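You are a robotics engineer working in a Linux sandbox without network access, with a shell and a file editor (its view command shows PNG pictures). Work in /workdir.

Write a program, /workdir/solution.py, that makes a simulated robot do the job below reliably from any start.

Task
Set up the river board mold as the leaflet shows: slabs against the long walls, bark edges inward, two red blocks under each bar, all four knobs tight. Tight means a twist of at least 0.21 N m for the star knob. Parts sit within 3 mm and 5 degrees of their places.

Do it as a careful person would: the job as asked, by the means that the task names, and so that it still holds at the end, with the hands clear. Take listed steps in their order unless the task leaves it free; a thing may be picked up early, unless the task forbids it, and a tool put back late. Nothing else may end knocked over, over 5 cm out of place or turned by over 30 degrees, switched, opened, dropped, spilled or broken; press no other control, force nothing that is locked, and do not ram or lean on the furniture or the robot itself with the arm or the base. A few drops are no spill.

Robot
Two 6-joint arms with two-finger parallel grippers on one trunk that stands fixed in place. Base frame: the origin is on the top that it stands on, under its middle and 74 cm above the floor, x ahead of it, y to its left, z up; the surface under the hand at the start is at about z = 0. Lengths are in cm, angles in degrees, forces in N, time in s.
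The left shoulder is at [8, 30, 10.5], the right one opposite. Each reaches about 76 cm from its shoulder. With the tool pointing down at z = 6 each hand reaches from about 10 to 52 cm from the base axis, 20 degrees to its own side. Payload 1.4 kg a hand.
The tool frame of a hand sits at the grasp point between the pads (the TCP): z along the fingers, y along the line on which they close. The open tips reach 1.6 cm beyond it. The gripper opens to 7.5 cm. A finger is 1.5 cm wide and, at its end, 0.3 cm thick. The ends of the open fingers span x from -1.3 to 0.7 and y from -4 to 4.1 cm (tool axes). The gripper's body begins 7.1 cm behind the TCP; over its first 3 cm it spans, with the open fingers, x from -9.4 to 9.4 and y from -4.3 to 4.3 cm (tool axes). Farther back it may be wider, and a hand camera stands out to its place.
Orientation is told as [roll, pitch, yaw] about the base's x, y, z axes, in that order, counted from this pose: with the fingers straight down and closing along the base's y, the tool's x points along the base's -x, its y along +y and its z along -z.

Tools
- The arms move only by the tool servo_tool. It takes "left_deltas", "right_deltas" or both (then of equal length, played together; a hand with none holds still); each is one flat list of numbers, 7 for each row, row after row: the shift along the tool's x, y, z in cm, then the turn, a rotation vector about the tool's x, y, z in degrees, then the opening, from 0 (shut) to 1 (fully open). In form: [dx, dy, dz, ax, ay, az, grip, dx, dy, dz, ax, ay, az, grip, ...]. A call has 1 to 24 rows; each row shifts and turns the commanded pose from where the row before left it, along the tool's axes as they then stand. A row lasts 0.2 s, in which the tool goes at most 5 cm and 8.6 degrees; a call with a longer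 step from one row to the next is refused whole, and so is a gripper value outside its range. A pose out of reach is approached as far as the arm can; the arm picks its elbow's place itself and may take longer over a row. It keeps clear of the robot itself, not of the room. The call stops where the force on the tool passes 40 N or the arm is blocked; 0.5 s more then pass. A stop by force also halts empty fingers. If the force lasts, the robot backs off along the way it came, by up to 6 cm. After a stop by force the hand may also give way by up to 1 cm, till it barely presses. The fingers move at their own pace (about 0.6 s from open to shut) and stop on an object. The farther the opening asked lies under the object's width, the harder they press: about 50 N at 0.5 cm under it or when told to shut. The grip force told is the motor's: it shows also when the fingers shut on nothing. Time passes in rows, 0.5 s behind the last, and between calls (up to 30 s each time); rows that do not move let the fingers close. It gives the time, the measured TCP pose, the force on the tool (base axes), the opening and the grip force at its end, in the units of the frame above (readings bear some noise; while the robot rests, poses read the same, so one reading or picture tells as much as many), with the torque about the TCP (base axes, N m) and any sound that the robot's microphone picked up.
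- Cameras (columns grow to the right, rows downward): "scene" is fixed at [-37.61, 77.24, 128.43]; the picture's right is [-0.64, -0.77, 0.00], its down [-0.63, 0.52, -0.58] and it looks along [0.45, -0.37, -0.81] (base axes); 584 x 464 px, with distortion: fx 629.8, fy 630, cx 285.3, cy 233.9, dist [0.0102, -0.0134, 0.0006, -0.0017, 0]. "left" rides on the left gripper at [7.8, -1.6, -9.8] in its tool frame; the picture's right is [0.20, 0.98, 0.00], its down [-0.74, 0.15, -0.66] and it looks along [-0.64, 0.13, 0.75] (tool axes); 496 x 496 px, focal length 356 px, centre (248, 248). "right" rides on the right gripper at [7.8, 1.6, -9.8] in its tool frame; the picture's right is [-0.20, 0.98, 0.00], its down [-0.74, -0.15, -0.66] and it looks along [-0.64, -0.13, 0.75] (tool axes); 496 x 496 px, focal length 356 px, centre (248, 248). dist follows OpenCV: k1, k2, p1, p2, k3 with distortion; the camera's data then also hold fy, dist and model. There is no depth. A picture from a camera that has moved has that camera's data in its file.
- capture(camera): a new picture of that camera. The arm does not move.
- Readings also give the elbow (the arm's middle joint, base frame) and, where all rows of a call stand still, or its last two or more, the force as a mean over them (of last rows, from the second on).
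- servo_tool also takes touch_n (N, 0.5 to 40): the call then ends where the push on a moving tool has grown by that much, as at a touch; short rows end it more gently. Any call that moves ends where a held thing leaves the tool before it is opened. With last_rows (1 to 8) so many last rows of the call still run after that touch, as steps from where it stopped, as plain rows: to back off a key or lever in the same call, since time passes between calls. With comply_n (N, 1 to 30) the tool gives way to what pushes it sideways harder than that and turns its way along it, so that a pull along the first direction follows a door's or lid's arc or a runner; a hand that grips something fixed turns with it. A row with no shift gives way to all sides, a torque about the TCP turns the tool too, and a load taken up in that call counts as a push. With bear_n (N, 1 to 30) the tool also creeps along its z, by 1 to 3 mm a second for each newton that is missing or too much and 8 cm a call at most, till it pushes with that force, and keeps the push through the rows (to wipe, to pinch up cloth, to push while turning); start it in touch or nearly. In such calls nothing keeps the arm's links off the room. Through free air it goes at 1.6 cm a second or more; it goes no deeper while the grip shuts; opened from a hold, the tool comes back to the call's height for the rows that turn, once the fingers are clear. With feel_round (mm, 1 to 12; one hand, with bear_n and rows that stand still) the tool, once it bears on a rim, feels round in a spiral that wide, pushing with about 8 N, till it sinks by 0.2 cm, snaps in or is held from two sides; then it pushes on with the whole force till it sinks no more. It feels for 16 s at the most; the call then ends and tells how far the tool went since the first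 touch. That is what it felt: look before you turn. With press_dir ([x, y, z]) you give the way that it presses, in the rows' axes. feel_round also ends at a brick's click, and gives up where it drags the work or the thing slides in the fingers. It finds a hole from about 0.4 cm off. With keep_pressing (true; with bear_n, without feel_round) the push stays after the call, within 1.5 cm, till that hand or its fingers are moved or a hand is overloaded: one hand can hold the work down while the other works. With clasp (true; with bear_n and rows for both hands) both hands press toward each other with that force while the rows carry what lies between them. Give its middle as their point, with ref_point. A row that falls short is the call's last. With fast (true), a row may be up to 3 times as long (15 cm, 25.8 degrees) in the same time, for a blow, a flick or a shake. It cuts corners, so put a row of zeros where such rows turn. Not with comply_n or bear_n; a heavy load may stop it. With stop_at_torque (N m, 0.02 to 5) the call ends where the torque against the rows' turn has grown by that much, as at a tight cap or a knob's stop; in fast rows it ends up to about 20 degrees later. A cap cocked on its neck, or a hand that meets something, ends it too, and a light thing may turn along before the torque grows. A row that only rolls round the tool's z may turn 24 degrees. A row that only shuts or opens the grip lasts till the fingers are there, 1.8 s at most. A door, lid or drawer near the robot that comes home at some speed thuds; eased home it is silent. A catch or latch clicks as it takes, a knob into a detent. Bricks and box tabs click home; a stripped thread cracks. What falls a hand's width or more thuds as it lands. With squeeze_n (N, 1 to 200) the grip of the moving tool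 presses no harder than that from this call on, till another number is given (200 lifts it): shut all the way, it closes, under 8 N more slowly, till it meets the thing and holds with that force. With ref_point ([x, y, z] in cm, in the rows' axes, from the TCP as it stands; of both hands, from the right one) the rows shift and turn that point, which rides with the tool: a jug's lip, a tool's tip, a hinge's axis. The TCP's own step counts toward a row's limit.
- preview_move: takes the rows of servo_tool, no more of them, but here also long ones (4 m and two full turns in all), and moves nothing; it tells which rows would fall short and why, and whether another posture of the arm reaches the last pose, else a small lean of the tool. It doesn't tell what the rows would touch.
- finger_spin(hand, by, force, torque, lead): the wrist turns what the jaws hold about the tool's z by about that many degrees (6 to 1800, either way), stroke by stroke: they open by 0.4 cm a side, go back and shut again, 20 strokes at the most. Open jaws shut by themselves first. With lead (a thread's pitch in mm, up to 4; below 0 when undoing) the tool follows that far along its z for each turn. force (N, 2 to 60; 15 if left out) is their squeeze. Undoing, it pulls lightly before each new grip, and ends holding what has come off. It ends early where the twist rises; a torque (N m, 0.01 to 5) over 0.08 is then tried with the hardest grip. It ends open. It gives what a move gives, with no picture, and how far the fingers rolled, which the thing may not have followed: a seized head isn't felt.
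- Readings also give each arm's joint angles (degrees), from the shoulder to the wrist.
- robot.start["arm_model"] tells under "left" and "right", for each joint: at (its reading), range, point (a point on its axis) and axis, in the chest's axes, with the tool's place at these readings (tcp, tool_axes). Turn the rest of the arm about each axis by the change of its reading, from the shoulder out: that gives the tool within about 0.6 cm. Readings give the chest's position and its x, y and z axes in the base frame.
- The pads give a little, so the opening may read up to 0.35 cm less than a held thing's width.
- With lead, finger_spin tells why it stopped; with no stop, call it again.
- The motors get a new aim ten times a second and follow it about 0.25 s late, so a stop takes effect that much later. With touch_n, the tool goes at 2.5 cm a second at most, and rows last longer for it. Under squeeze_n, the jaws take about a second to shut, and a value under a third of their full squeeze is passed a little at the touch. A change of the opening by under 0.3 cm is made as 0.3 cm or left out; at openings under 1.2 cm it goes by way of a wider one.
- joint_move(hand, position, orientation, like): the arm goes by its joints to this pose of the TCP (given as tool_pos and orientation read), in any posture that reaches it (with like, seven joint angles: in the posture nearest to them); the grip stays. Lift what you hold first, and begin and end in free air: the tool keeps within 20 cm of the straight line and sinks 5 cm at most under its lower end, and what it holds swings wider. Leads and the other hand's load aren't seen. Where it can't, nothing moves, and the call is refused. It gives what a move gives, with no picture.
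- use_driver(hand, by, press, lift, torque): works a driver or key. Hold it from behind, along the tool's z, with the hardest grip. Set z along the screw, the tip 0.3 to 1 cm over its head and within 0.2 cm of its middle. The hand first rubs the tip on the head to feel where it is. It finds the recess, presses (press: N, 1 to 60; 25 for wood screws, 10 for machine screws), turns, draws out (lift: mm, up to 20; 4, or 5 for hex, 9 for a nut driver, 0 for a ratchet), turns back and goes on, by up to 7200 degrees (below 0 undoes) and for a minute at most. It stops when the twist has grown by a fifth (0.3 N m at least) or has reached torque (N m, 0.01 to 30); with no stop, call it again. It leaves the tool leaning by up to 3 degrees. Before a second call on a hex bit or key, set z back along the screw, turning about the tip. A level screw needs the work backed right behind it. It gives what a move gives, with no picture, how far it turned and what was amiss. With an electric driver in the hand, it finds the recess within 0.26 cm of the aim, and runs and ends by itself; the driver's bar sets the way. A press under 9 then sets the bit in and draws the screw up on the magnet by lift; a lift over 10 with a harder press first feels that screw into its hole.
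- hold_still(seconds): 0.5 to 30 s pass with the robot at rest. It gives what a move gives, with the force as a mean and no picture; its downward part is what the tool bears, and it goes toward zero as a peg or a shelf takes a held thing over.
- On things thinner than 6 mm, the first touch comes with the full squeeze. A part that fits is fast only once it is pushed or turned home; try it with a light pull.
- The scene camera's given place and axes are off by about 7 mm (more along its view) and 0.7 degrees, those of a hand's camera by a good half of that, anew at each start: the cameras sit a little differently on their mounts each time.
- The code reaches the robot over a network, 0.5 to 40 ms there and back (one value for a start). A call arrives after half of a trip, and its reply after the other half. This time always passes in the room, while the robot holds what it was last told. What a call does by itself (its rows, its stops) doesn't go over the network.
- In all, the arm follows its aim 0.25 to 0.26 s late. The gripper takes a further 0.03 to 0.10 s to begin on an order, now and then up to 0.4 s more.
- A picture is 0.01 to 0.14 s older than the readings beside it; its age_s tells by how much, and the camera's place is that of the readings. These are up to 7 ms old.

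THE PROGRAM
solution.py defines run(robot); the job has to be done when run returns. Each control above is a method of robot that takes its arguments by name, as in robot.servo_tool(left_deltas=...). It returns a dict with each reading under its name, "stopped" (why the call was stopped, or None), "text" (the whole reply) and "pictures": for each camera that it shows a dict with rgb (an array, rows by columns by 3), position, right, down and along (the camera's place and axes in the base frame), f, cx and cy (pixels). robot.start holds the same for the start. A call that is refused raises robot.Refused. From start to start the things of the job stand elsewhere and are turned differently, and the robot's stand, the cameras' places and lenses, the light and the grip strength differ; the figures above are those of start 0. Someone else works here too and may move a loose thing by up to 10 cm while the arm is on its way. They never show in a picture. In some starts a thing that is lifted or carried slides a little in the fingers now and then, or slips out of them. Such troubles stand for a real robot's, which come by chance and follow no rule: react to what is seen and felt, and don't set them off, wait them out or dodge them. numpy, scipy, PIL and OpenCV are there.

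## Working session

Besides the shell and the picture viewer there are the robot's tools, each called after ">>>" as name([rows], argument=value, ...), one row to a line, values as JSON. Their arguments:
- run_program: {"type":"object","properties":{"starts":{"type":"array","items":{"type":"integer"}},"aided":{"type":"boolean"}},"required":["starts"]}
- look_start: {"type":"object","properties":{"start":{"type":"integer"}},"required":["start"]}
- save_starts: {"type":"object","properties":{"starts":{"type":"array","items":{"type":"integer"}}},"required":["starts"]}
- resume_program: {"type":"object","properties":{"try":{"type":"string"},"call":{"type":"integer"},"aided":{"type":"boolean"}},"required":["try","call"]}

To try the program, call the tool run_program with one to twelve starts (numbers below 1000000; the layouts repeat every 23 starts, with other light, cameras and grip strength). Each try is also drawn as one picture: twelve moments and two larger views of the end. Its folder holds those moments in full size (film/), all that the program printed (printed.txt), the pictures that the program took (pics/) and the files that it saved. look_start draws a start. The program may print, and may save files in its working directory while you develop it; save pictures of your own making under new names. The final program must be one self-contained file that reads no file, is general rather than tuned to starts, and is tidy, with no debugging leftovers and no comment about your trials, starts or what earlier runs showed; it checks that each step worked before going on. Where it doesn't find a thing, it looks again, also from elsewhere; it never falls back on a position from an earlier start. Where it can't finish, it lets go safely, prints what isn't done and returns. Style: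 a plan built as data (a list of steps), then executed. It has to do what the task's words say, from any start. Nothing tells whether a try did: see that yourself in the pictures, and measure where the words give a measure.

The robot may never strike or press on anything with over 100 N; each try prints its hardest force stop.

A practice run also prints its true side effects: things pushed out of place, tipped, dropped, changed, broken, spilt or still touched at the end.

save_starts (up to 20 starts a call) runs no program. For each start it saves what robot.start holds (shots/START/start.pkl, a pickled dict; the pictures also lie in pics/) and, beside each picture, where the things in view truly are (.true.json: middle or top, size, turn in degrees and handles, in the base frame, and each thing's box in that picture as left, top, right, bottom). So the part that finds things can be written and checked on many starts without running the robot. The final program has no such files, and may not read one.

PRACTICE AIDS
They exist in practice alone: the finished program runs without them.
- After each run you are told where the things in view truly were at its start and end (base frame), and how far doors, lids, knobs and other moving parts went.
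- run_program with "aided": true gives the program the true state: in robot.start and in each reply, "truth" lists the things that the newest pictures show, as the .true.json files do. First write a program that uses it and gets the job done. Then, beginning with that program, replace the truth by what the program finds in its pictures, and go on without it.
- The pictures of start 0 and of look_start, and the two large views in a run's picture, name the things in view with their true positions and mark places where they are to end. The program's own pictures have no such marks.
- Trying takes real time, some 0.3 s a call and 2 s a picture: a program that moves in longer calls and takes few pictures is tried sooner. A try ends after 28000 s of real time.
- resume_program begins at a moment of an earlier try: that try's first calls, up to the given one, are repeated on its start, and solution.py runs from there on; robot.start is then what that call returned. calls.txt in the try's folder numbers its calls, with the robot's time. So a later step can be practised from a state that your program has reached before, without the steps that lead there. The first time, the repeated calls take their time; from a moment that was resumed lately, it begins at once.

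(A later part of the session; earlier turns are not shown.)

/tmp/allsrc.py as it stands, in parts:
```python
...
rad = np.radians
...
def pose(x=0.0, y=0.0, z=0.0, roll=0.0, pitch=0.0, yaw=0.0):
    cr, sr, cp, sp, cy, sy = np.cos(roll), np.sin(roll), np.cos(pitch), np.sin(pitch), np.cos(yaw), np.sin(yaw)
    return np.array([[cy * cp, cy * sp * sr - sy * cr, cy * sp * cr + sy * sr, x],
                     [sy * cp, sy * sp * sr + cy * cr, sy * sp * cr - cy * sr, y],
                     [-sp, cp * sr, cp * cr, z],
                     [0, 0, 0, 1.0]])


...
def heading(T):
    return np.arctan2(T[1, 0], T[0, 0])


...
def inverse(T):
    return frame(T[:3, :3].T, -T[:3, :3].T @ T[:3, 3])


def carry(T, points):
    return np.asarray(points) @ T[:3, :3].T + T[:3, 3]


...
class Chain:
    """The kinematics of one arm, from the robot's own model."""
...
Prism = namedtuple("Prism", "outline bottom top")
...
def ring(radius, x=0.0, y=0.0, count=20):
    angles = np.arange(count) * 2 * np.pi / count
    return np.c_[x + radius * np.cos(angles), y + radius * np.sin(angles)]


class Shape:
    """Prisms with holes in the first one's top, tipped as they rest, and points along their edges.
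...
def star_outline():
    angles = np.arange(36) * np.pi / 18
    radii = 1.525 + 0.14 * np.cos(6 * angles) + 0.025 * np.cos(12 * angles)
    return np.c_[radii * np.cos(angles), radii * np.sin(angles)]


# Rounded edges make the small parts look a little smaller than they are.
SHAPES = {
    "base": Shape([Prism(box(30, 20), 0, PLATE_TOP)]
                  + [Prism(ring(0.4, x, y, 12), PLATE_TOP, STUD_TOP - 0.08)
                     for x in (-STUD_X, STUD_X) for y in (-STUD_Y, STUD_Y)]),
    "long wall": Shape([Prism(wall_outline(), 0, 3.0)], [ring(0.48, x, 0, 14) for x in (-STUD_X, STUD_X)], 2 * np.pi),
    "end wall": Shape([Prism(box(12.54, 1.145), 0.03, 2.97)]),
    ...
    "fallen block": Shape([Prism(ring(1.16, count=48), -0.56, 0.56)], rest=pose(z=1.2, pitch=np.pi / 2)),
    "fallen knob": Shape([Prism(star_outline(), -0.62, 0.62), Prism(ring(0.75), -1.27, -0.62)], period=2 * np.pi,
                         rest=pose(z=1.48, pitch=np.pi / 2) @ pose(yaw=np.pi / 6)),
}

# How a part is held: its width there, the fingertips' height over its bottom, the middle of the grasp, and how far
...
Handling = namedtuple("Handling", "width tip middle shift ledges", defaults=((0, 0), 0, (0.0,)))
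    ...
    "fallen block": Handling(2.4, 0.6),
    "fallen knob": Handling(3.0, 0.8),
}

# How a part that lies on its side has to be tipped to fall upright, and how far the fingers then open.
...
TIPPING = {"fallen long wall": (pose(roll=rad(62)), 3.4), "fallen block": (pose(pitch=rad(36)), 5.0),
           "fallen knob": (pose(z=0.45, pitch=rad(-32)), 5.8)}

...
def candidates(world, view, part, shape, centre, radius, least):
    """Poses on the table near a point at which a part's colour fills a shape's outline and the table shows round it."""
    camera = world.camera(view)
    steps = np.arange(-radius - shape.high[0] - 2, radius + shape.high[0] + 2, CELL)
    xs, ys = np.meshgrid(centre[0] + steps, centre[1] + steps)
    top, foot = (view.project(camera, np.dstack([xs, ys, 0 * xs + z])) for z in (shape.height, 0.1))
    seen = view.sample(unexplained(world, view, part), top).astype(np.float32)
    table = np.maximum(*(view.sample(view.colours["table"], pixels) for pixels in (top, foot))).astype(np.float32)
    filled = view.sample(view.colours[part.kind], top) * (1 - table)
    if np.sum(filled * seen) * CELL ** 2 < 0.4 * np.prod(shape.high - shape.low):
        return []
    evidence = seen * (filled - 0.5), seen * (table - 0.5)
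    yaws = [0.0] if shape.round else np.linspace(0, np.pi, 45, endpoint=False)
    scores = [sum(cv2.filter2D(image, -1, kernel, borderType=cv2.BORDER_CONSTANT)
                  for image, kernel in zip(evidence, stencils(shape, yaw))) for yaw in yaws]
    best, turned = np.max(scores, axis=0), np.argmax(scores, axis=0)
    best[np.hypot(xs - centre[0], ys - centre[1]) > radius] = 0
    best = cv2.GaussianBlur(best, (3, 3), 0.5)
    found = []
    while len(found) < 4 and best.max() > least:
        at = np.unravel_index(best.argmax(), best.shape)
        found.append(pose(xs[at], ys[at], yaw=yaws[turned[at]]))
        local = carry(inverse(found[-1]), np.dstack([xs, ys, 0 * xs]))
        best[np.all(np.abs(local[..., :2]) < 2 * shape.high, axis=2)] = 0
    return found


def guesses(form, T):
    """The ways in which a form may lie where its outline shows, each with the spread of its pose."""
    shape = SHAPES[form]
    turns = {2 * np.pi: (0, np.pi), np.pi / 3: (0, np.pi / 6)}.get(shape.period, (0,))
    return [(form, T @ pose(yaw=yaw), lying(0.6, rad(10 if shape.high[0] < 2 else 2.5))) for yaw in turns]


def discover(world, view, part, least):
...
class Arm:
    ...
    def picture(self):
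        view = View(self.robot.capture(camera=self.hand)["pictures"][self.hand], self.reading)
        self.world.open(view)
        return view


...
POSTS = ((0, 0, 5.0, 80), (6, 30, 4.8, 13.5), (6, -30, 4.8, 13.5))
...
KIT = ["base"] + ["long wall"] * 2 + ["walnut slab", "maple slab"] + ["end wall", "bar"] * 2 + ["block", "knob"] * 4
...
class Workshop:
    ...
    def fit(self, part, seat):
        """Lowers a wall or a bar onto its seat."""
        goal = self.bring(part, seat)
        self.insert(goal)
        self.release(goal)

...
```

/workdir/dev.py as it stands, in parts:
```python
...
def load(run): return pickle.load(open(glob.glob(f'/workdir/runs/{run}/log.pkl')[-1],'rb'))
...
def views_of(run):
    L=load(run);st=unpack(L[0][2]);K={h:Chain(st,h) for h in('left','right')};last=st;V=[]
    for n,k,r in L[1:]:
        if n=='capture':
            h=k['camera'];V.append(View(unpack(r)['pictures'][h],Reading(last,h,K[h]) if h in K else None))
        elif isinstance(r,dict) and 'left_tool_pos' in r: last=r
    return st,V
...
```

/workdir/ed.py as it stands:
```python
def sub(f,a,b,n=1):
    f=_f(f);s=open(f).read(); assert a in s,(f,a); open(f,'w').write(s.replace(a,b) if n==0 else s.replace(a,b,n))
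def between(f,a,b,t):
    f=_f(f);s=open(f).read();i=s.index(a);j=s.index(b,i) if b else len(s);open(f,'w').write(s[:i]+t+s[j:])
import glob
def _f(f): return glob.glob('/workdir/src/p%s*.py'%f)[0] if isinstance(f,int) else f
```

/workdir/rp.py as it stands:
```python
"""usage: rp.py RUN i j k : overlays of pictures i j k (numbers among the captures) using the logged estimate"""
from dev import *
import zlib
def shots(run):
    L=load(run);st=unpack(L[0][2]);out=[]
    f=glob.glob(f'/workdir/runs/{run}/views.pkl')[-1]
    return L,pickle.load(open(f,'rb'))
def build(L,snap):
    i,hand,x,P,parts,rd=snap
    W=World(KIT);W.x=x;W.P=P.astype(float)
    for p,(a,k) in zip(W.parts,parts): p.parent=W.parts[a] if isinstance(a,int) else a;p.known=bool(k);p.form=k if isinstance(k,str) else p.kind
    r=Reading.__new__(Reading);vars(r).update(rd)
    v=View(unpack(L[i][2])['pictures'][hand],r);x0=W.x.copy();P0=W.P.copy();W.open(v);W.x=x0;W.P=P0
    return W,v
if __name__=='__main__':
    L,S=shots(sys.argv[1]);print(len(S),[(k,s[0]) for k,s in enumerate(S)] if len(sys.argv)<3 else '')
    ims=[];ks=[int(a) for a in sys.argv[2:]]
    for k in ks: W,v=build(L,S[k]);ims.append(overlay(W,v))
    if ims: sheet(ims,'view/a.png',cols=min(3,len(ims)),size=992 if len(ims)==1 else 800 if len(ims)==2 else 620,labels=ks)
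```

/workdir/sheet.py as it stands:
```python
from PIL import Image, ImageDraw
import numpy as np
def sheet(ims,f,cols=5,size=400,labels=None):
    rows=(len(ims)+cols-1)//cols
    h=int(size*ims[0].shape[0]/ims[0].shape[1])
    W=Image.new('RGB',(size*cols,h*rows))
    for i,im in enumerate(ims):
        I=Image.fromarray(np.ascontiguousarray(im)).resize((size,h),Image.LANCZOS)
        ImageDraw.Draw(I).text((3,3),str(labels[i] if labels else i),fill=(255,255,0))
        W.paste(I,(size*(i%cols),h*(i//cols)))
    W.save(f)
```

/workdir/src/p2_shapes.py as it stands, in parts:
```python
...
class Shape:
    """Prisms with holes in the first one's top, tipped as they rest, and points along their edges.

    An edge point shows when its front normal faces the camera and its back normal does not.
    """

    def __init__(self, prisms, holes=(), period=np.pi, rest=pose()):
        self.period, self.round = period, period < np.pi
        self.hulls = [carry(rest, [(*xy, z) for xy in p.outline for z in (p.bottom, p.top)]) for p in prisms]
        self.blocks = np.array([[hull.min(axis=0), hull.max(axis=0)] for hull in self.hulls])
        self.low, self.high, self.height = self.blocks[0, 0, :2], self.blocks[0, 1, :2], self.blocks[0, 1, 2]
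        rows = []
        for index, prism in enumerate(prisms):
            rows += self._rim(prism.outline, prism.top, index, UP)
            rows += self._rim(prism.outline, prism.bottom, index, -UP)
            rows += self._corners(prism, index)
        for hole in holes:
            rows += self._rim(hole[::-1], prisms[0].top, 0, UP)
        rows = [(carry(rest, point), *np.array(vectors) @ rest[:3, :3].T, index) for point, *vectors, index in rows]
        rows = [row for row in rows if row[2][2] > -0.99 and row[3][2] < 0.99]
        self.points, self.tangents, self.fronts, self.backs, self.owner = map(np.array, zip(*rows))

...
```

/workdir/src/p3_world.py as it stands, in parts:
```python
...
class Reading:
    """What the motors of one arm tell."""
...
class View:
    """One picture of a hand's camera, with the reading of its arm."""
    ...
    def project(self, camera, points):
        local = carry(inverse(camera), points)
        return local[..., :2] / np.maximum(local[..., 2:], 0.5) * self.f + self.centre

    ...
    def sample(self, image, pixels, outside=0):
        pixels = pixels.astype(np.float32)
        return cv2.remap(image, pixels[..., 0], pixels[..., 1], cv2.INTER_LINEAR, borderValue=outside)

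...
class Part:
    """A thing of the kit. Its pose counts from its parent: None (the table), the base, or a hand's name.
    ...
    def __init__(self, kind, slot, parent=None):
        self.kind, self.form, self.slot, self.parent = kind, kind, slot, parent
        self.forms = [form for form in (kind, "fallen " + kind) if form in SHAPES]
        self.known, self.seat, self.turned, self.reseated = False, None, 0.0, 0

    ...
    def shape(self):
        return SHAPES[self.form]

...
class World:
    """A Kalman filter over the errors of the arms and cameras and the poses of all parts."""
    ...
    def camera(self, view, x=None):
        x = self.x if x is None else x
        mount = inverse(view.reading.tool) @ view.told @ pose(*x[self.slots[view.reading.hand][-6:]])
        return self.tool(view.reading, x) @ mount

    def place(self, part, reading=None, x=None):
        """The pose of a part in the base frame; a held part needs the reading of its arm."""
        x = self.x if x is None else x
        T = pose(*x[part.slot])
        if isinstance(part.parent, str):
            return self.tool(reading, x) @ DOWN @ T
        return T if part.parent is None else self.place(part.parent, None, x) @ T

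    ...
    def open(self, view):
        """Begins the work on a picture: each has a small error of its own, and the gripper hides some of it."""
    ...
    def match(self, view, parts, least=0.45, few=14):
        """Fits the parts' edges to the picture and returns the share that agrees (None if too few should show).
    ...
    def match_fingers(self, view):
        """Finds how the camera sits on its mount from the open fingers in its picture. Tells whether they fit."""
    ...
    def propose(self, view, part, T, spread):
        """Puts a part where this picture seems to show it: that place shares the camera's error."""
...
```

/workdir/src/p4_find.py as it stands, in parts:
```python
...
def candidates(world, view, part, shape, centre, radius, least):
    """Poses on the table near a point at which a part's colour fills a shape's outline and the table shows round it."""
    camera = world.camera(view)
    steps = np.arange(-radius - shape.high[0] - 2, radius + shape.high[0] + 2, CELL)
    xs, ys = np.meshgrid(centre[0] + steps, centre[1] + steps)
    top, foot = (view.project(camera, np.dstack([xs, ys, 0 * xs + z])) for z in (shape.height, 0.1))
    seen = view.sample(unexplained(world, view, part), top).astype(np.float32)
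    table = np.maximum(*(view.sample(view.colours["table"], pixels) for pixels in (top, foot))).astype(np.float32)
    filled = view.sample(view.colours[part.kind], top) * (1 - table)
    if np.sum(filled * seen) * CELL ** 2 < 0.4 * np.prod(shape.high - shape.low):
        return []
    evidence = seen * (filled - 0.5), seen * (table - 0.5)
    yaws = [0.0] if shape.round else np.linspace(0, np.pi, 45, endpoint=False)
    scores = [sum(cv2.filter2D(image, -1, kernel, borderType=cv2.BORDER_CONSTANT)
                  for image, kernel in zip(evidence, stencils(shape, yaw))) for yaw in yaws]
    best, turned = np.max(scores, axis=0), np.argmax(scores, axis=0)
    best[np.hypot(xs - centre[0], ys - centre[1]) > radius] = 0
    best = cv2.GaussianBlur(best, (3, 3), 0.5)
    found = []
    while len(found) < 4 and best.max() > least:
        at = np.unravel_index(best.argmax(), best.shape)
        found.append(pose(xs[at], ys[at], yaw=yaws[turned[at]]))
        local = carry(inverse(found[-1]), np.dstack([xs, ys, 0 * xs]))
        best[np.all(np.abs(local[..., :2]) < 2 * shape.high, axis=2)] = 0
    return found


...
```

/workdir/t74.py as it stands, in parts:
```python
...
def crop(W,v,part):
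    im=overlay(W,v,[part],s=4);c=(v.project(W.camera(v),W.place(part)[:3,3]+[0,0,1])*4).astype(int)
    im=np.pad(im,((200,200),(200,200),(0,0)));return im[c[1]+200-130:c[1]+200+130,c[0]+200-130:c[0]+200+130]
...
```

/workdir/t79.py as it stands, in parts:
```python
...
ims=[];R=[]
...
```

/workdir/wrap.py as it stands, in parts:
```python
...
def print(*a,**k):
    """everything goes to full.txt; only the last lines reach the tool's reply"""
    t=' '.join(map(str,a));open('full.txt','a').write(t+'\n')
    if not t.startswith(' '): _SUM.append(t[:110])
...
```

```bash
cd /workdir && python3 - <<'E'
from ed import *
between(3,'    def match_fingers(self, view):','    def propose(','''    def match_fingers(self, view, least=0.85):
        """Finds how the camera sits on its mount from the open fingers in its picture. Tells whether they fit."""
        self.open(view)
        view.clear[:] = 1
        return self.match(view, [Part(view.reading.hand + " fingers", np.arange(0), view.reading.hand)], least) >= least

''')
E
cat > t81.py <<'E'
from dev import *
import sys,os
st,V=views_of('042_start91')
hand='right'
ch=Chain(st,hand)
vs=[View(st['pictures'][hand],Reading(st,hand,ch))]+[v for v in V[:23] if v.reading.hand==hand]
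for v in vs:
  out=[]
  for seed in range(4):
    W=World(KIT);W.random=np.random.default_rng(seed)
    s=W.match_fingers(v);x=W.x[W.slots[hand]]
    out.append('%d %s'%(s,x[14:17].round(2)))
  print(*out)
for s in range(1000,1020):
    st=pickle.load(open(f'shots/{s}/start.pkl','rb'));out=[]
    for hand in ('left','right'):
        W=World(KIT);ch=Chain(st,hand);v=View(st['pictures'][hand],Reading(st,hand,ch))
        ok=W.match_fingers(v);x=W.x[W.slots[hand]]
        out.append('%s %d %s %s'%(hand,ok,x[14:17].round(2),np.degrees(x[17:]).round(1)))
    print(s,*out)
E
python3 t81.py
```

```text
1 [-0.25  0.04  1.75] 1 [-0.25  0.05  1.75] 1 [-0.26  0.05  1.75] 1 [-0.25  0.05  1.75]
1 [-0.11 -0.05  1.66] 1 [-0.11 -0.05  1.66] 1 [-0.11 -0.05  1.66] 1 [-0.11 -0.05  1.66]
1 [-0.16 -0.03  1.66] 1 [-0.16 -0.03  1.66] 1 [-0.16 -0.03  1.66] 1 [-0.16 -0.03  1.66]
1 [-0.21  0.07  1.72] 1 [-0.21  0.07  1.72] 1 [-0.21  0.07  1.72] 1 [-0.21  0.07  1.72]
1 [-0.2   0.07  1.72] 1 [-0.2   0.07  1.72] 1 [-0.2   0.07  1.72] 1 [-0.2   0.07  1.72]
1 [-0.18  0.11  1.74] 1 [-0.18  0.11  1.74] 1 [-0.18  0.11  1.74] 1 [-0.18  0.11  1.74]
1 [-0.17  0.11  1.75] 1 [-0.17  0.11  1.75] 1 [-0.17  0.11  1.75] 1 [-0.17  0.11  1.75]
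1 [-0.15  0.09  1.75] 1 [-0.15  0.09  1.75] 1 [-0.15  0.1   1.75] 1 [-0.15  0.09  1.75]
1 [-0.07  0.09  1.74] 1 [-0.07  0.09  1.74] 1 [-0.07  0.09  1.74] 1 [-0.07  0.09  1.74]
1 [-0.21 -0.04  1.75] 1 [-0.21 -0.04  1.75] 1 [-0.21 -0.04  1.75] 1 [-0.21 -0.04  1.75]
1 [-0.19 -0.08  1.73] 1 [-0.19 -0.08  1.73] 1 [-0.19 -0.08  1.73] 1 [-0.19 -0.08  1.73]
1000 left 1 [ 0.08 -0.38  0.38] [-0.   0.1  0. ] right 1 [-0.03  0.05 -0.65] [-0.  -0.  -0.1]
1001 left 1 [-0.07 -0.    0.13] [-0.  -0.1  0. ] right 1 [-0.02 -0.28 -0.04] [-0.   0.1  0.2]
1002 left 1 [0.2  0.01 0.77] [-0.2  0.3  0.1] right 1 [ 0.16  0.19 -0.41] [-0.1  0.1  0.2]
1003 left 1 [ 0.04 -0.07 -0.71] [ 0.1  0.1 -0. ] right 1 [0.03 0.36 0.69] [-0.1  0.  -0.1]
1004 left 1 [-0.12  0.03  0.64] [-0.1 -0.1 -0.2] right 1 [-0.1  -0.    0.41] [-0.2  0.   0. ]
1005 left 1 [0.02 0.26 0.28] [ 0.  -0.3 -0.3] right 1 [-0.03  0.65  0.24] [-0.2 -0.   0.1]
1006 left 1 [-0.05 -0.03  0.13] [ 0.  -0.1 -0.1] right 1 [-0.17  0.21  0.63] [-0.3 -0.2 -0.1]
1007 left 1 [ 0.54 -0.07  0.13] [ 0.1  0.3 -0.2] right 1 [-0.15  0.44 -0.56] [-0.3 -0.4 -0.5]
1008 left 1 [0.12 0.3  0.65] [-0.  -0.1  0. ] right 1 [0.1  0.4  0.36] [-0.2  0.1  0.1]
1009 left 1 [ 0.05  0.24 -0.47] [ 0.1 -0.1 -0.2] right 1 [-0.18  0.28  0.03] [ 0.  -0.2 -0.1]
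1010 left 1 [0.25 0.08 0.05] [-0.   0.1 -0.1] right 1 [0.16 0.12 0.26] [0.1 0.2 0.5]
1011 left 1 [-0.   -0.27  0.11] [0.4 0.1 0.1] right 1 [ 0.03 -0.13 -0.32] [-0.   0.1  0.3]
1012 left 1 [-0.08  0.53  0.64] [-0.5 -0.1  0.1] right 1 [-0.27  0.34 -0.57] [-0.  -0.1  0.1]
1013 left 1 [-0.15  0.04  0.53] [ 0.2 -0.2 -0.1] right 1 [-0.11  0.28 -0.03] [-0.1  0.   0.3]
1014 left 1 [ 0.23 -0.05 -0.17] [ 0.1  0.2 -0.1] right 1 [-0.38  0.29 -0.31] [-0.1 -0.5 -0.2]
1015 left 1 [-0.03 -0.26  0.52] [ 0.1 -0.1  0. ] right 1 [0.07 0.21 0.25] [-0.   0.1  0.4]
1016 left 1 [ 0.16 -0.15 -0.27] [ 0.1 -0.2 -0.5] right 1 [-0.17  0.16  0.11] [-0.1 -0.2 -0. ]
1017 left 1 [-0.39 -0.12 -0.7 ] [ 0.  -0.1  0.4] right 1 [0.35 0.03 0.2 ] [-0.   0.2 -0.4]
1018 left 1 [-0.03  0.16  0.64] [-0.3 -0.3 -0.2] right 1 [-0.24  0.07  0.  ] [ 0.3 -0.1  0.2]
1019 left 1 [-0.17  0.28  0.51] [-0.3 -0.   0.5] right 1 [ 0.04  0.57 -0.21] [-0.1  0.1  0.2]
```

```bash
cd /workdir && cat t68.py | head -30; for r in runs/03[045]_* runs/042_*; do echo "$(basename $r) $(grep -h 'Trouble\|SLID\|MISSED' $r/full.txt | sed 's/Trouble with the [a-z ]*: //' | cut -c1-48 | sed 's/\[.*//' | sort | uniq -c | tr -s ' ' | tr '\n' ';')"; done | awk 'NF>1' | cut -c1-260
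```

```text
"""slips: when and where"""
from dev import *
for f in sorted(glob.glob('runs/02[678]_*')+glob.glob('runs/03[0-9]_*')):
    try: L=load(f[5:])
    except Exception: continue
    t0=0;t1=0;w=0;p0=0;n0=0
    for i,(n,k,r) in enumerate(L):
        if not isinstance(r,dict) or n!='servo_tool': continue
        h='left' if 'left_deltas' in k else 'right'
        if 'squeeze_n' in k and k['squeeze_n']>10 and k[h+'_deltas'][-1]==0 and r[h+'_grip_width']>.8 and (t0 is None or r['time_s']-t1>0): t0=r['time_s'];p0=np.array(r[h+'_tool_pos']);w=r[h+'_grip_width'];n0+=1;t1=t0
        if r['stopped'] and 'left the tool' in r['stopped']:
            p=np.array(r[h+'_tool_pos']);print(f[5:],i,h,'grasp#%d w %.1f after %.1fs'%(n0,w,r['time_s']-t0),'from',p0,'at',p)
030_start46  1 the block is off its place;
030_start50  3 MISSED block 5.4; 1 MISSED maple slab 6.6; 1 the block is off its place; 1 the knob does not show in the fingers;
030_start51  1 the block is off its place; 2 the long wall is off its place;
030_start52  1 the block is off its place;
030_start54  11 the block does not get down to its place; 1 the block is off its place; 5 the knob does not take to its thread;
030_start55  1 the left arm was stopped: stopped in row 4 (left;
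030_start56  1 the end wall is off its place;
034_start59  2 MISSED knob 6.0; 2 the block is off its place;
034_start60  1 the end wall does not go in; 1 the left arm was stopped: stopped in row 8 (left;
034_start62  1 MISSED knob 5.94; 1 the bar does not go in; 3 the block is off its place;
034_start63  1 the block is off its place;
034_start64  1 MISSED block 5.41;
034_start65  1 the block is off its place;
034_start67  1 MISSED knob 5.97; 1 the block is off its place; 1 the left arm was stopped: stopped in row 4 (left;
034_start68  1 the block is off its place;
034_start77  1 SLID long wall ; 1 the block does not get down to its place; 1 the block is off its place; 1 the left arm was stopped: stopped in row 19 (lef; 1 the left arm was stopped: stopped in row 5 (left;
035_start100  1 the maple slab has caught on an end wall;
035_start69  2 the block is off its place;
035_start72  1 the block is off its place;
035_start73  2 MISSED block 5.28; 1 MISSED end wall 4.09;
035_start74  2 the block is off its place; 1 the long wall does not go in;
035_start75  1 the block is off its place; 1 the left arm was stopped: stopped in row 2 (left;
035_start78  1 SLID bar ; 1 the block is off its place; 1 the knob does not show in the fingers; 1 the left arm was stopped: stopped in row 1 (left; 1 the left arm was stopped: stopped in row 5 (left;
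035_start80  1 the block is off its place; 1 the maple slab has caught on an end wall;
042_start123  1 the block is off its place;
042_start81  1 the block is off its place; 1 the end wall does not go in;
042_start83  1 the left arm was stopped: stopped in row 5 (left;
042_start84  5 no way to stand the knob up was found; 1 the block is off its place;
042_start85  1 the block is off its place; 1 the knob does not show in the fingers;
042_start87  1 MISSED block 5.27;
042_start88  1 the block is off its place;
042_start91  90 MISSED block 0.0; 10 the block could not be taken;
```

```bash
cd /workdir && cat x11.py; cat t79.py; cat wrap.py | head -90
```

```text
# topple parts on purpose, then stand them up
def tilt_of(robot,kind,xy):
    c=[t for l in robot.log[::-1][:40] for t in _things(l[2]) if _NAMES.get(t['name'])==kind and np.linalg.norm(np.subtract(t['centre'][:2],xy))<5]
    return c[0].get('tilt',0) if c else '?'
def topple(shop,part):
    W,P,arm=shop.world,shop.planner,shop.left
    for _ in range(3):
        now=W.place(part)
        if part.kind=='long wall':
            take=next(t for t in P.takes(part) if t.arm is arm);tips=[pose(z=1.3*np.sin(rad(58)),roll=s*rad(58)) for s in(-1,1)];opts=[(take,tips)]
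        else:
            opts=[]
            for p in rad([-38,38]):
                for g in grasps(part,p):
                    e,o=P.take_ease(arm,part,now@g)
                    if e>.5:
                        ax=(g[:3,1]);ts=[hinge(np.zeros(3),ax,s*rad(77)) for s in(-1,1)];ts=[t for t in ts if -(t@g)[2,2]>.7]
                        opts.append((Take(arm,g,g,o,e),[raised(t,-carry(t,part.shape.points)[:,2].min()) for t in ts]))
            opts=sorted(opts,key=lambda o:-o[0].worth)[:2]
        for take,tips in opts:
            for spot in P.stopovers(part,now):
                if P.clearance(spot[None,:3,3],skip=part)<6: continue
                for yaw in np.arange(12)*np.pi/6 if part.shape.round else (0,):
                    for tip in tips:
                        goal=spot@pose(yaw=yaw)@tip
                        if P.ease(arm,goal@take.grasp,part.handling.width+2,part)>1.2:
                            if not shop.pick(part,take): return
                            T=goal@take.grasp;shop.travel_over(arm,T,2);arm.settle(raised(T,.8),within=.3);arm.settle(raised(T,0),within=.3,touching=True)
                            shop.let_go(arm,arm.reading.opening+(.8 if part.kind=='long wall' else 2),None,spot,FLAT)
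                            if part.kind=='long wall': arm.go([drawn_back(arm.aim)],pace=.25)
                            arm.lift(5);return True
        return
def run(robot):
    np.set_printoptions(precision=1,suppress=True,linewidth=200)
    shop=Workshop(robot);shop.survey();W=shop.world
    for kind in KINDS:
        try:
            for part in sorted((p for p in W.parts if p.kind==kind and p.form==kind and p.known),key=shop.remoteness)[:3]:
                if topple(shop,part): break
            else: print(kind,'no topple');continue
            shop.seek(part);s='%s %s/%s'%(kind[:3],part.form[:4],tilt_of(robot,kind,W.place(part)[:2,3]))
            checkpoint(shop,kind)
            for _ in range(4):
                if part.form==kind: break
                shop.stand_up(part)
                if not part.known: shop.seek(part)
                s+=' > %s/%s'%(part.form[:4],tilt_of(robot,kind,W.place(part)[:2,3]))
            print(s)
        except (Trouble,StopIteration) as t: print('T',kind,t);shop.recover()
KINDS=('knob',)*4
from rp import *
from t74 import crop
import dev;dev.print=lambda *a,**k:0
def outline_only():
    def _rim(self, outline, z, index, face):
        return [([*(start + share * side), z], along, front, back, index)
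                for start, side, length, along, normal in zip(outline, *self._sides(outline))
                for share in shares(length / 0.45) for front, back in ((face, normal), (normal, face))]
    old=Shape._rim;Shape._rim=_rim
    s=Shape([Prism(star_outline(), -0.62, 0.62), Prism(ring(0.75), -1.27, -0.62)], period=2 * np.pi,rest=pose(z=1.48, pitch=np.pi / 2) @ pose(yaw=np.pi / 6))
    Shape._rim=old;return s
A,B=SHAPES['fallen knob'],outline_only()
ims=[];R=[]
for run in('040_start3','040_start6','041_start6','041_start10'):
    L,S=shots(run);n=0
    for k in range(22,len(S)):
        T=L[S[k][0]][2].get('truth');T=T['things'] if isinstance(T,dict) else T
        c=[t for t in T if 'knob' in t['name'] and 80<t.get('tilt',0)<100 and t['centre'][2]<1.6]
        if not c: continue
        W,v=build(L,S[k]);ctr=np.array(c[0]['centre'][:2]);d=np.linalg.norm(W.camera(v)[:3,3]-[*ctr,0])
        if v.sample(v.clear,v.project(W.camera(v),np.array([[[*ctr,1.]]])))[0,0]==0: continue
        part=min((p for p in W.parts if p.kind=='knob'),key=lambda p:np.linalg.norm(W.place(p,v.reading)[:2,3]-ctr));part.form='fallen knob'
        yaw=rad(c[0]['yaw']);out=[]
        for s in(A,B):
            SHAPES['fallen knob']=s
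            for flip in(0,np.pi):
                x,P=W.x.copy(),W.P.copy();T0=W.place(part) if part.parent is None else pose(*ctr)
                if np.linalg.norm(T0[:2,3]-ctr)>1.5 or not part.known: T0=None;break
                W.propose(v,part,T0@pose(yaw=flip),lying(.5,rad(5)));out.append(W.match(v,[part],0.2) or 0)
                if flip==0 and d<22 and n<2: ims.append(crop(W,v,part))
                W.x,W.P=x,P
        n+=d<22
        if out: print(run[4:],k,'d%.0f'%d,'yaw %.0f est %.0f'%(c[0]['yaw'],np.degrees(heading(T0))),np.array(out))
sheet(ims,'view/a.png',cols=6,size=260)


# ======== DEV WRAPPER
import pickle as _pk, time as _tm, traceback as _tb
def _pack(r):
    r=dict(r);r.pop('truth',None) if False else None
    if r.get('pictures'): r['pictures']={k:dict(p,rgb=cv2.imencode('.png',p['rgb'])[1]) for k,p in r['pictures'].items()}
    return r
class _Log:
    def __init__(s,robot): s.robot=robot;s.start=robot.start;s.Refused=robot.Refused;s.log=[('start',{},_pack(robot.start))];s.t=0
    def __getattr__(s,name):
        def f(**k):
            t=_tm.time()
            try: r=getattr(s.robot,name)(**k)
            except s.Refused as e: s.log.append((name,k,str(e)));raise
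            s.t+=_tm.time()-t;s.log.append((name,k,_pack(r)));return r
        return f
_run=run
def run(robot):
    L=_Log(robot);t=_tm.time()
    try: _run(L)
    except SystemExit: pass
    except Exception: print(_tb.format_exc()[-500:])
    _flush();_pk.dump(_VIEWS,open('views.pkl','wb'));_pk.dump(L.log,open('log.pkl','wb'))
    print('calls',len(L.log),'pics',sum(l[0]=='capture' for l in L.log),'real %.0f robot %.0f'%(_tm.time()-t,L.t))
    _print(' | '.join(_SUM if len(_SUM)<13 else _SUM[:8]+['...%d'%len(_SUM)]+_SUM[-4:]))
_SUM=[];_lines=[];_print=print
def print(*a,**k):
    """everything goes to full.txt; only the last lines reach the tool's reply"""
    t=' '.join(map(str,a));open('full.txt','a').write(t+'\n')
    if not t.startswith(' '): _SUM.append(t[:110])
# ---- checkpoints for resume_program
RESUME=globals().get('RESUME')
def checkpoint(shop,tag=''):
    W=shop.world;n=len(shop.robot.log)-1+_BASE[0]
    ix=lambda p: W.parts.index(p) if isinstance(p,Part) else p
    S=dict(x=W.x,P=W.P,parts=[(ix(p.parent),p.known,p.seat,{k:v for k,v in vars(p).items() if k not in('parent','known','seat','shape','slot','kind')}) for p in W.parts],room={k:v for k,v in vars(shop.room).items() if k!='grid'},
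           arms={h:dict(aim=a.aim,opening=a.opening,held=ix(a.held),grasp=a.grasp,chain=vars(a.chain),reading=vars(a.reading)) for h,a in shop.arms.items()})
    import zlib;open('state_%d.pkl'%n,'wb').write(zlib.compress(_pk.dumps(S)))
    print(' == checkpoint',n,tag,'t=%.0f'%next(l[2]['time_s'] for l in shop.robot.log[::-1] if isinstance(l[2],dict) and 'time_s' in l[2]))
_BASE=[0]
def restore(robot,blob):
    import zlib;S=_pk.loads(zlib.decompress(blob))
    shop=Workshop.__new__(Workshop);shop.robot=robot;W=shop.world=World(KIT);shop.room=Room();vars(shop.room).update(S['room'])
    W.x,W.P=S['x'],S['P'];px=lambda i: W.parts[i] if isinstance(i,int) else i
    for p,(a,k,s,e) in zip(W.parts,S['parts']): p.parent,p.known,p.seat=px(a),k,s;vars(p).update(e)
    shop.arms={}
    for h,d in S['arms'].items():
        a=shop.arms[h]=Arm.__new__(Arm);a.robot,a.hand,a.world=robot,h,W
        a.chain=Chain.__new__(Chain);vars(a.chain).update(d['chain']);a.reading=Reading.__new__(Reading);vars(a.reading).update(d['reading'])
        a.grasp=d.get('grasp');a.aim,a.opening,a.held=d['aim'],d['opening'],px(d['held'])
    shop.left=shop.arms['left'];shop.planner=Planner(W,shop.room,shop.arms)
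    return shop
if RESUME:
    import base64;_BASE[0]=RESUME[0];_W=Workshop
    def _new(robot):
        global Workshop
        Workshop=_W;s=restore(robot,base64.b64decode(RESUME[1]));s.survey=lambda:None;return s
    Workshop=_new
# ---- the estimate after each picture, for rp.py
_VIEWS=[];_PEND=[]
def _flush():
    while _PEND:
        i,arm,v=_PEND.pop();W=arm.world
        _VIEWS.append((i,arm.hand,W.x.copy(),W.P.astype('float32'),[(W.parts.index(p.parent) if isinstance(p.parent,Part) else p.parent,p.known and p.form) for p in W.parts],vars(v.reading)))
_pic,_play=Arm.picture,Arm.play
def _picture(self):
    _flush();v=_pic(self);_PEND.append((len(self.robot.log)-1,self,v));print('    [pic %d]'%len(_VIEWS));return v
def _playing(self,*a,**k): _flush();return _play(self,*a,**k)
Arm.picture,Arm.play=_picture,_playing
# ---- truth, in aided runs
_NAMES={'mold base':'base','long white wall':'long wall','yellow end wall':'end wall','clamp bar':'bar','dark walnut slab':'walnut slab','pale maple slab':'maple slab','red block':'block','star knob':'knob'}
def _things(r):
    T=r.get('truth') if isinstance(r,dict) else None
    return (T['things'] if isinstance(T,dict) else T) or []
def TRU(shop,part,goal):
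    T=_things(shop.robot.log[-1][2]);b=[t for l in shop.robot.log[::-1][:60] for t in _things(l[2]) if t['name']=='mold base']
    c=[t for t in T if _NAMES.get(t['name'])==part.kind]
    if not b or not c: return ''
    B=pose(*b[0]['centre'][:2],0,yaw=rad(b[0]['yaw']))
    B=min((B,B@pose(yaw=np.pi)),key=lambda A:apart(A,shop.world.place(shop.world.base))[1])
    return 'true',min((10*(carry(inverse(B@goal),t['centre'])-[0,0,part.shape.height/2]) for t in c),key=np.linalg.norm)
def FINAL(shop): pass
```

```bash
cd /workdir && cat t74.py | head -40; python3 - <<'E'
from ed import *
sub(2,'''                         rest=pose(z=1.48, pitch=np.pi / 2) @ pose(yaw=np.pi / 6)),
''','''                         rest=pose(z=1.48, pitch=np.pi / 2) @ pose(yaw=np.pi / 6)),
    "leaning knob": Shape(KNOB_BODY, [ring(0.41, count=12)], 2 * np.pi, pose(z=1.44, pitch=rad(43)) @ pose(yaw=np.pi / 6)),
''')
sub(2,'''    "fallen knob": Shape([Prism(star_outline(), -0.62, 0.62), Prism(ring(0.75), -1.27, -0.62)], period=2 * np.pi,
                         rest=pose(z=1.48, pitch=np.pi / 2) @ pose(yaw=np.pi / 6)),
''','''    "fallen knob": Shape(KNOB_BODY, [], 2 * np.pi, pose(z=1.48, pitch=np.pi / 2) @ pose(yaw=np.pi / 6)),
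''')
sub(2,'''# Rounded edges make''','''KNOB_BODY = [Prism(star_outline(), -0.62, 0.62), Prism(ring(0.75), -1.27, -0.62)]

# Rounded edges make''')
sub(2,'''    "fallen knob": Handling(3.0, 0.8),
''','''    "fallen knob": Handling(3.0, 0.8),
    "leaning knob": Handling(3.1, 0.7),
''')
sub(2,'''"fallen knob": (pose(z=0.45, pitch=rad(-32)), 5.8)}''','''"fallen knob": (pose(z=0.45, pitch=rad(-32)), 5.8), "leaning knob": (pose(pitch=rad(-38)), 5.8)}''')
sub(3,'''[form for form in (kind, "fallen " + kind) if form in SHAPES]''','''[form for form in SHAPES if form.endswith(kind)]''')
sub(4,'''    turns = {2 * np.pi: (0, np.pi), np.pi / 3: (0, np.pi / 6)}.get(shape.period, (0,))
''','''    turns = {2 * np.pi: (0, np.pi), np.pi / 3: (0, np.pi / 6)}.get(shape.period, (0,))
    if form == "leaning knob":
        turns = np.arange(12) * np.pi / 6
''')
sub(4,'''    best = cv2.GaussianBlur(best, (3, 3), 0.5)
''','''    for x, y, width, _ in POSTS:
        best[np.hypot(xs - x, ys - y) < width + 1.5] = 0
    best = cv2.GaussianBlur(best, (3, 3), 0.5)
''')
E
cat > t82.py <<'E'
from rp import *
from t74 import crop
import dev;dev.print=lambda *a,**k:0
L,S=shots('042_start84');ims=[]
ctr=np.array([27.2,65.7])
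for k in range(144,175):
    W,v=build(L,S[k]);d=np.linalg.norm(W.camera(v)[:3,3]-[*ctr,0])
    if v.sample(v.clear,v.project(W.camera(v),np.array([[[*ctr,1.]]])))[0,0]==0: continue
    part=min((p for p in W.parts if p.kind=='knob' and p.parent is None),key=lambda p:np.linalg.norm(W.place(p,v.reading)[:2,3]-ctr));part.known=False
    out=[];t=time.time()
    for form in part.forms:
        best=(0,)
        for T in candidates(W,v,part,SHAPES[form],ctr,4,0.58):
            for f,G,sp in guesses(form,T):
                x,P=W.x.copy(),W.P.copy();part.form=f;W.propose(v,part,G,sp);s=W.match(v,[part],0.2) or 0
                if s>best[0]: best=(s,np.degrees(heading(W.place(part))),crop(W,v,part))
                W.x,W.P=x,P;part.known=False
        out.append('%s %s'%(form,np.round(best[:2],2)))
        if len(best)>1 and form=='leaning knob': ims.append(best[2])
    print(k,'d%.0f'%d,*out,'%.1fs'%(time.time()-t))
sheet(ims,'view/a.png',cols=6,size=260)
E
python3 t82.py
```

```text
from rp import *
def trial(W,v,part,centre,radius):
    out={}
    for form in part.forms:
        part.form=form;part.known=False;best=(0,None,None)
        cs=candidates(W,v,part,centre,radius,0.3)
        sc=[l for l in(0.3,0.4,0.5,0.62,0.7,0.8) if candidates(W,v,part,centre,radius,l)]
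        turns={2*np.pi:(0,np.pi),np.pi/3:(0,np.pi/6)}.get(part.shape.period,(0,))
        sh=[]
        for t in cs[:1]:
            for yaw in turns:
                x,P=W.x.copy(),W.P.copy();W.propose(v,part,t@pose(yaw=yaw),lying(.6,rad(10 if form=='knob' else 15)));s=W.match(v,[part]) or 0;sh.append(round(s,2))
                if s>best[0]: best=(s,numbers(W.place(part))[[0,1,5]],crop(W,v,part))
                W.x,W.P=x,P
        out[form]=(max(sc,default=0),sh,best[1],best[2])
    return out
def crop(W,v,part):
    im=overlay(W,v,[part],s=4);c=(v.project(W.camera(v),W.place(part)[:3,3]+[0,0,1])*4).astype(int)
    im=np.pad(im,((200,200),(200,200),(0,0)));return im[c[1]+200-130:c[1]+200+130,c[0]+200-130:c[0]+200+130]
if __name__=='__main__':
  ims=[];lab=[]
  for run,kind,ks in(('036_start0','knob',range(28,74)),('036_start3','knob',range(36,77)),('036_start1','block',range(81,84))):
    L,S=shots(run);n=0
    for k in ks:
        T=L[S[k][0]][2].get('truth');T=T['things'] if isinstance(T,dict) else T
        c=[t for t in T if kind in t['name'] and t.get('tilt',0)>60]
        if not c: continue
        W,v=build(L,S[k]);ctr=np.array(c[0]['centre'][:2])
        if v.sample(v.clear,v.project(W.camera(v),np.array([[[*ctr,1.]]])))[0,0]==0: continue
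        part=min((p for p in W.parts if p.kind==kind),key=lambda p:np.linalg.norm(W.place(p,v.reading)[:2,3]-ctr))
        o=trial(W,v,part,ctr,3);print(run,k,ctr,{f:r[:3] for f,r in o.items()});n+=1
        if n<5 and o['fallen '+kind][3] is not None: ims.append(o['fallen '+kind][3]);lab.append(k)
  sheet(ims,'view/a.png',cols=5,size=260,labels=lab)
144 d18 knob [0] fallen knob [0] leaning knob [0] 0.0s
145 d42 knob [ 0.51 -3.53] fallen knob [0.52 0.22] leaning knob [0] 0.5s
146 d43 knob [ 0.65 49.26] fallen knob [ 0.67 71.55] leaning knob [0] 0.5s
147 d45 knob [0] fallen knob [   0.65 -147.42] leaning knob [0] 0.3s
148 d45 knob [0] fallen knob [0] leaning knob [0] 0.0s
149 d44 knob [0.47 0.74] fallen knob [  0.43 -62.33] leaning knob [0] 0.5s
150 d44 knob [0] fallen knob [0] leaning knob [0] 0.0s
151 d44 knob [0] fallen knob [0] leaning knob [0] 0.0s
153 d51 knob [0] fallen knob [0] leaning knob [0] 0.0s
155 d43 knob [ 0.58 -0.38] fallen knob [ 0.67 33.37] leaning knob [0] 0.4s
157 d42 knob [ 0.61 -5.51] fallen knob [   0.61 -148.49] leaning knob [ 0.91 32.53] 1.4s
160 d44 knob [0] fallen knob [0] leaning knob [0] 0.0s
162 d47 knob [0] fallen knob [0] leaning knob [0] 0.0s
164 d48 knob [0] fallen knob [0] leaning knob [0] 0.0s
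167 d80 knob [0] fallen knob [0] leaning knob [0] 0.0s
168 d53 knob [0] fallen knob [0] leaning knob [0] 0.0s
```

```bash
cd /workdir && cat > t83.py <<'E'
from rp import *
import dev;dev.print=lambda *a,**k:0
L,S=shots('042_start84');ims=[];lab=[]
ctr=np.array([27.2,65.7])
for k in (144,145,146,147,148,149,150,151,155,157,160,162):
    W,v=build(L,S[k]);d=np.linalg.norm(W.camera(v)[:3,3]-[*ctr,0])
    part=min((p for p in W.parts if p.kind=='knob' and p.parent is None),key=lambda p:np.linalg.norm(W.place(p,v.reading)[:2,3]-ctr));part.known=False
    print(k,[max([l for l in np.arange(0.2,0.95,0.05) if candidates(W,v,part,SHAPES[f],ctr,4,l)],default=0).__round__(2) for f in part.forms])
    c=v.project(W.camera(v),np.array([*ctr,1.2])).astype(int)+60
    r=70 if k==144 else 35
    for im in (v.rgb,np.dstack([v.colours['knob']*255,v.colours['table']*120,255-v.clear*255]).astype('uint8')):
        ims.append(np.pad(im,((60+40,60+40),(60+40,60+40),(0,0)))[c[1]+40-r:c[1]+40+r,c[0]+40-r:c[0]+40+r]);lab.append(k)
sheet(ims,'view/a.png',cols=8,size=210,labels=lab)
E
python3 t83.py
```

```text
144 [0, 0, 0]
145 [np.float64(0.9), np.float64(0.9), 0]
146 [np.float64(0.85), np.float64(0.9), 0]
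147 [0, np.float64(0.8), 0]
148 [0, 0, 0]
149 [np.float64(0.75), np.float64(0.85), 0]
150 [0, 0, 0]
151 [0, 0, 0]
155 [np.float64(0.85), np.float64(0.9), 0]
157 [np.float64(0.9), np.float64(0.9), np.float64(0.7)]
160 [0, 0, 0]
162 [0, 0, 0]
```

View /workdir/view/a.png

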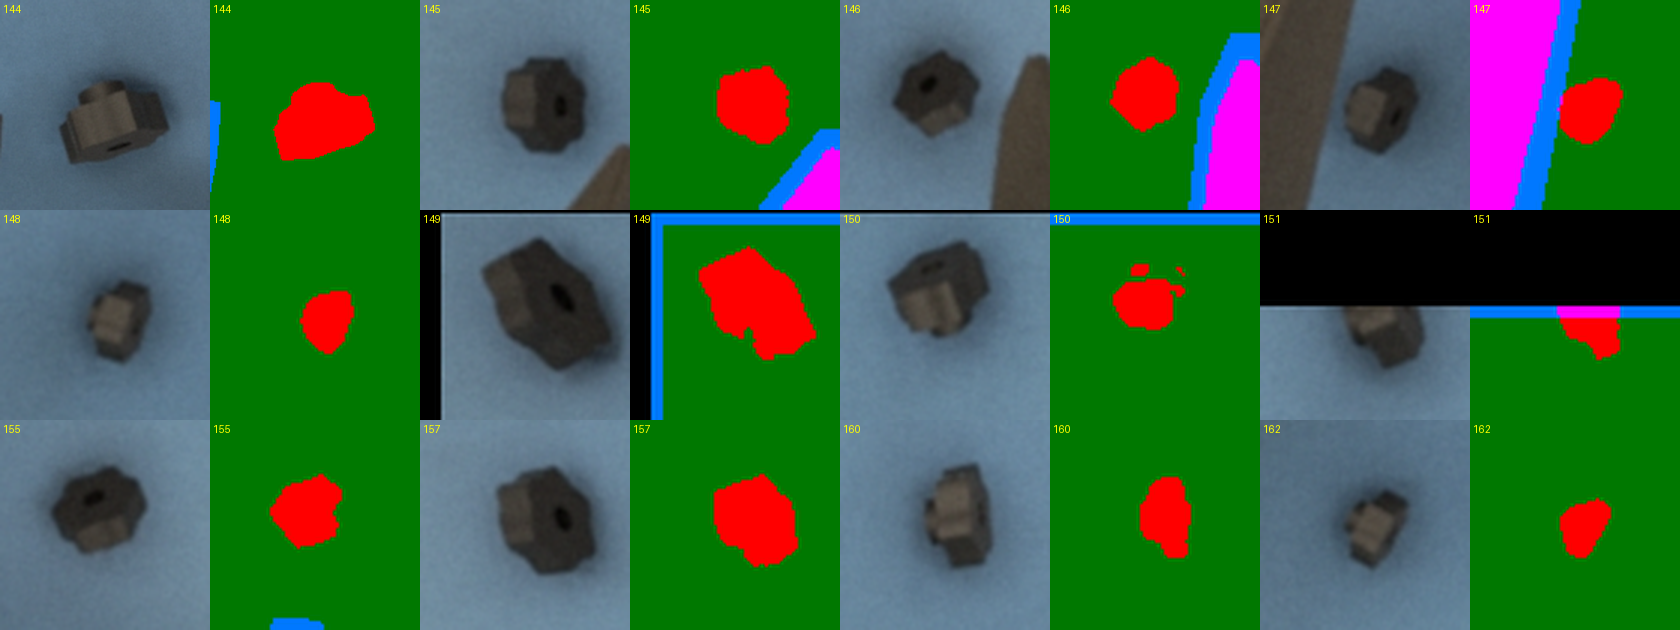

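```bash
cd /workdir && python3 - <<'E'
from ed import *
sub(2,'''        rows = []
        for index, prism in enumerate(prisms):''','''        self.levels = (rest[2, 3],) * 2 if rest[2, 3] else (self.height, 0.1)
        rows = []
        for index, prism in enumerate(prisms):''')
sub(2,'''    An edge point shows when its front normal faces the camera and its back normal does not.
''','''    An edge point shows when its front normal faces the camera and its back normal does not.
    The levels are the heights between which the shape fills its outline.
''')
sub(4,"for z in (shape.height, 0.1))","for z in shape.levels)")
E
python3 t83.py; python3 t82.py
```

```text
144 [0, np.float64(0.9), np.float64(0.9)]
145 [np.float64(0.9), np.float64(0.9), np.float64(0.75)]
146 [np.float64(0.85), np.float64(0.9), np.float64(0.8)]
147 [0, np.float64(0.85), np.float64(0.7)]
148 [0, np.float64(0.9), np.float64(0.75)]
149 [np.float64(0.75), np.float64(0.9), np.float64(0.75)]
150 [0, np.float64(0.9), 0]
151 [0, np.float64(0.65), 0]
155 [np.float64(0.85), np.float64(0.9), np.float64(0.8)]
157 [np.float64(0.9), np.float64(0.9), np.float64(0.85)]
160 [0, np.float64(0.9), 0]
162 [0, np.float64(0.9), np.float64(0.7)]
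144 d18 knob [0] fallen knob [ 0.46 33.17] leaning knob [ 0.85 35.34] 1.6s
145 d42 knob [ 0.51 -3.53] fallen knob [0.52 0.22] leaning knob [ 0.91 34.05] 1.6s
146 d43 knob [ 0.65 49.26] fallen knob [ 0.63 72.24] leaning knob [ 0.95 32.56] 1.4s
147 d45 knob [0] fallen knob [   0.64 -145.93] leaning knob [ 0.91 31.48] 1.5s
148 d45 knob [0] fallen knob [ 0.65 35.98] leaning knob [ 0.8  33.53] 0.8s
149 d44 knob [0.47 0.74] fallen knob [   0.47 -103.46] leaning knob [ 0.96 31.52] 1.2s
150 d44 knob [0] fallen knob [ 0.62 41.01] leaning knob [0] 0.2s
151 d44 knob [0] fallen knob [  0.64 -75.22] leaning knob [0] 0.3s
153 d51 knob [0] fallen knob [0] leaning knob [0] 0.0s
155 d43 knob [ 0.58 -0.38] fallen knob [ 0.67 34.85] leaning knob [ 0.92 29.48] 1.1s
157 d42 knob [ 0.61 -5.51] fallen knob [  0.54 -11.53] leaning knob [ 0.92 32.52] 1.3s
160 d44 knob [0] fallen knob [ 0.58 39.34] leaning knob [0] 0.2s
162 d47 knob [0] fallen knob [  0.66 176.38] leaning knob [ 0.88 33.54] 1.0s
164 d48 knob [0] fallen knob [ 0.58 37.34] leaning knob [ 0.8  32.36] 1.0s
167 d80 knob [0] fallen knob [   0.63 -168.35] leaning knob [ 0.88 35.13] 1.1s
168 d53 knob [0] fallen knob [   0.63 -100.82] leaning knob [ 0.9  36.33] 1.0s
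```

```bash
cd /workdir && cat > t84.py <<'E'
from rp import *
import dev;dev.print=lambda *a,**k:0
def trial(W,v,part,ctr):
    out=[];part.known=False
    for form in [f for f in SHAPES if f.endswith(part.kind)]:
        best=0
        for T in candidates(W,v,part,SHAPES[form],ctr,2.5,0.58):
            for f,G,sp in guesses(form,T):
                x,P=W.x.copy(),W.P.copy();part.form=f;W.propose(v,part,G,sp);best=max(best,W.match(v,[part],0.2) or 0)
                W.x,W.P=x,P;part.known=False
        out.append(best)
    return np.array(out)
R=[]
for run in sys.argv[1:]:
    L,S=shots(run);n=0
    for k in list(range(23,len(S))):
        W,v=build(L,S[k]);eye=W.camera(v)[:3,3]
        for part in W.parts:
            if part.kind=='knob' and part.known and part.parent is None and part.form=='knob':
                p=W.place(part)[:3,3];d=np.linalg.norm(eye-p)
                px=v.project(W.camera(v),p+[0,0,1])
                if d<26 and n<7 and np.all(v.sample(v.clear,px+np.array([[[0,0],[25,0],[-25,0],[0,25],[0,-25.]]]))>0) and carry(inverse(W.camera(v)),p)[2]>3:
                    n+=1;o=trial(W,v,part,p[:2]);R.append(o);print(run,k,'d%.0f'%d,o,'***' if o.argmax() else '');break
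E
python3 t84.py 042_start81 042_start82 042_start83 042_start85 042_start86 042_start87 042_start88
```

```text
042_start81 53 d21 [0.   0.39 0.52] ***
042_start81 54 d19 [0.   0.42 0.5 ] ***
042_start81 142 d17 [0.78 0.29 0.51] 
042_start81 146 d18 [0.78 0.32 0.56] 
042_start81 150 d17 [0.77 0.34 0.52] 
042_start81 152 d17 [0.77 0.3  0.5 ] 
042_start81 156 d17 [0.82 0.32 0.53] 
042_start82 23 d24 [0.   0.42 0.61] ***
042_start82 38 d21 [0.69 0.41 0.65] 
042_start82 39 d19 [0.   0.4  0.63] ***
042_start82 103 d24 [0.   0.46 0.54] ***
042_start82 128 d17 [0.8  0.39 0.46] 
042_start82 136 d17 [0.77 0.38 0.53] 
042_start82 140 d17 [0.79 0.3  0.43] 
042_start83 39 d21 [0.81 0.36 0.48] 
042_start83 40 d19 [0.82 0.34 0.58] 
042_start83 122 d17 [0.77 0.38 0.53] 
042_start83 124 d17 [0.78 0.39 0.56] 
042_start83 128 d17 [0.8  0.33 0.5 ] 
042_start83 132 d16 [0.95 0.32 0.46] 
042_start83 134 d17 [0.79 0.36 0.53] 
042_start85 37 d18 [0.   0.29 0.46] ***
042_start85 38 d17 [0.   0.34 0.66] ***
042_start85 86 d14 [0.   0.23 0.44] ***
042_start85 87 d14 [0.92 0.3  0.45] 
042_start85 100 d21 [0.   0.51 0.71] ***
042_start85 131 d17 [0.8  0.28 0.41] 
042_start85 135 d17 [0.78 0.4  0.49] 
042_start86 45 d22 [0.85 0.39 0.54] 
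042_start86 46 d21 [0.8  0.29 0.52] 
042_start86 129 d17 [0.77 0.37 0.47] 
042_start86 133 d17 [0.77 0.36 0.54] 
042_start86 135 d17 [0.79 0.39 0.58] 
042_start86 139 d17 [0.92 0.43 0.51] 
042_start86 141 d18 [0.79 0.39 0.5 ] 
042_start87 32 d23 [0.   0.28 0.53] ***
042_start87 112 d15 [0.81 0.4  0.55] 
042_start87 113 d15 [0.82 0.34 0.57] 
042_start87 155 d16 [0.78 0.37 0.52] 
042_start87 160 d17 [0.77 0.42 0.52] 
042_start87 166 d17 [0.79 0.38 0.55] 
042_start87 168 d17 [0.79 0.32 0.5 ] 
042_start88 46 d22 [0.   0.34 0.5 ] ***
042_start88 47 d20 [0.   0.32 0.51] ***
042_start88 74 d23 [0.   0.5  0.53] ***
042_start88 97 d18 [0.   0.37 0.62] ***
042_start88 98 d17 [0.   0.55 0.66] ***
042_start88 136 d17 [0.78 0.35 0.57] 
042_start88 140 d17 [0.77 0.34 0.53] 
```

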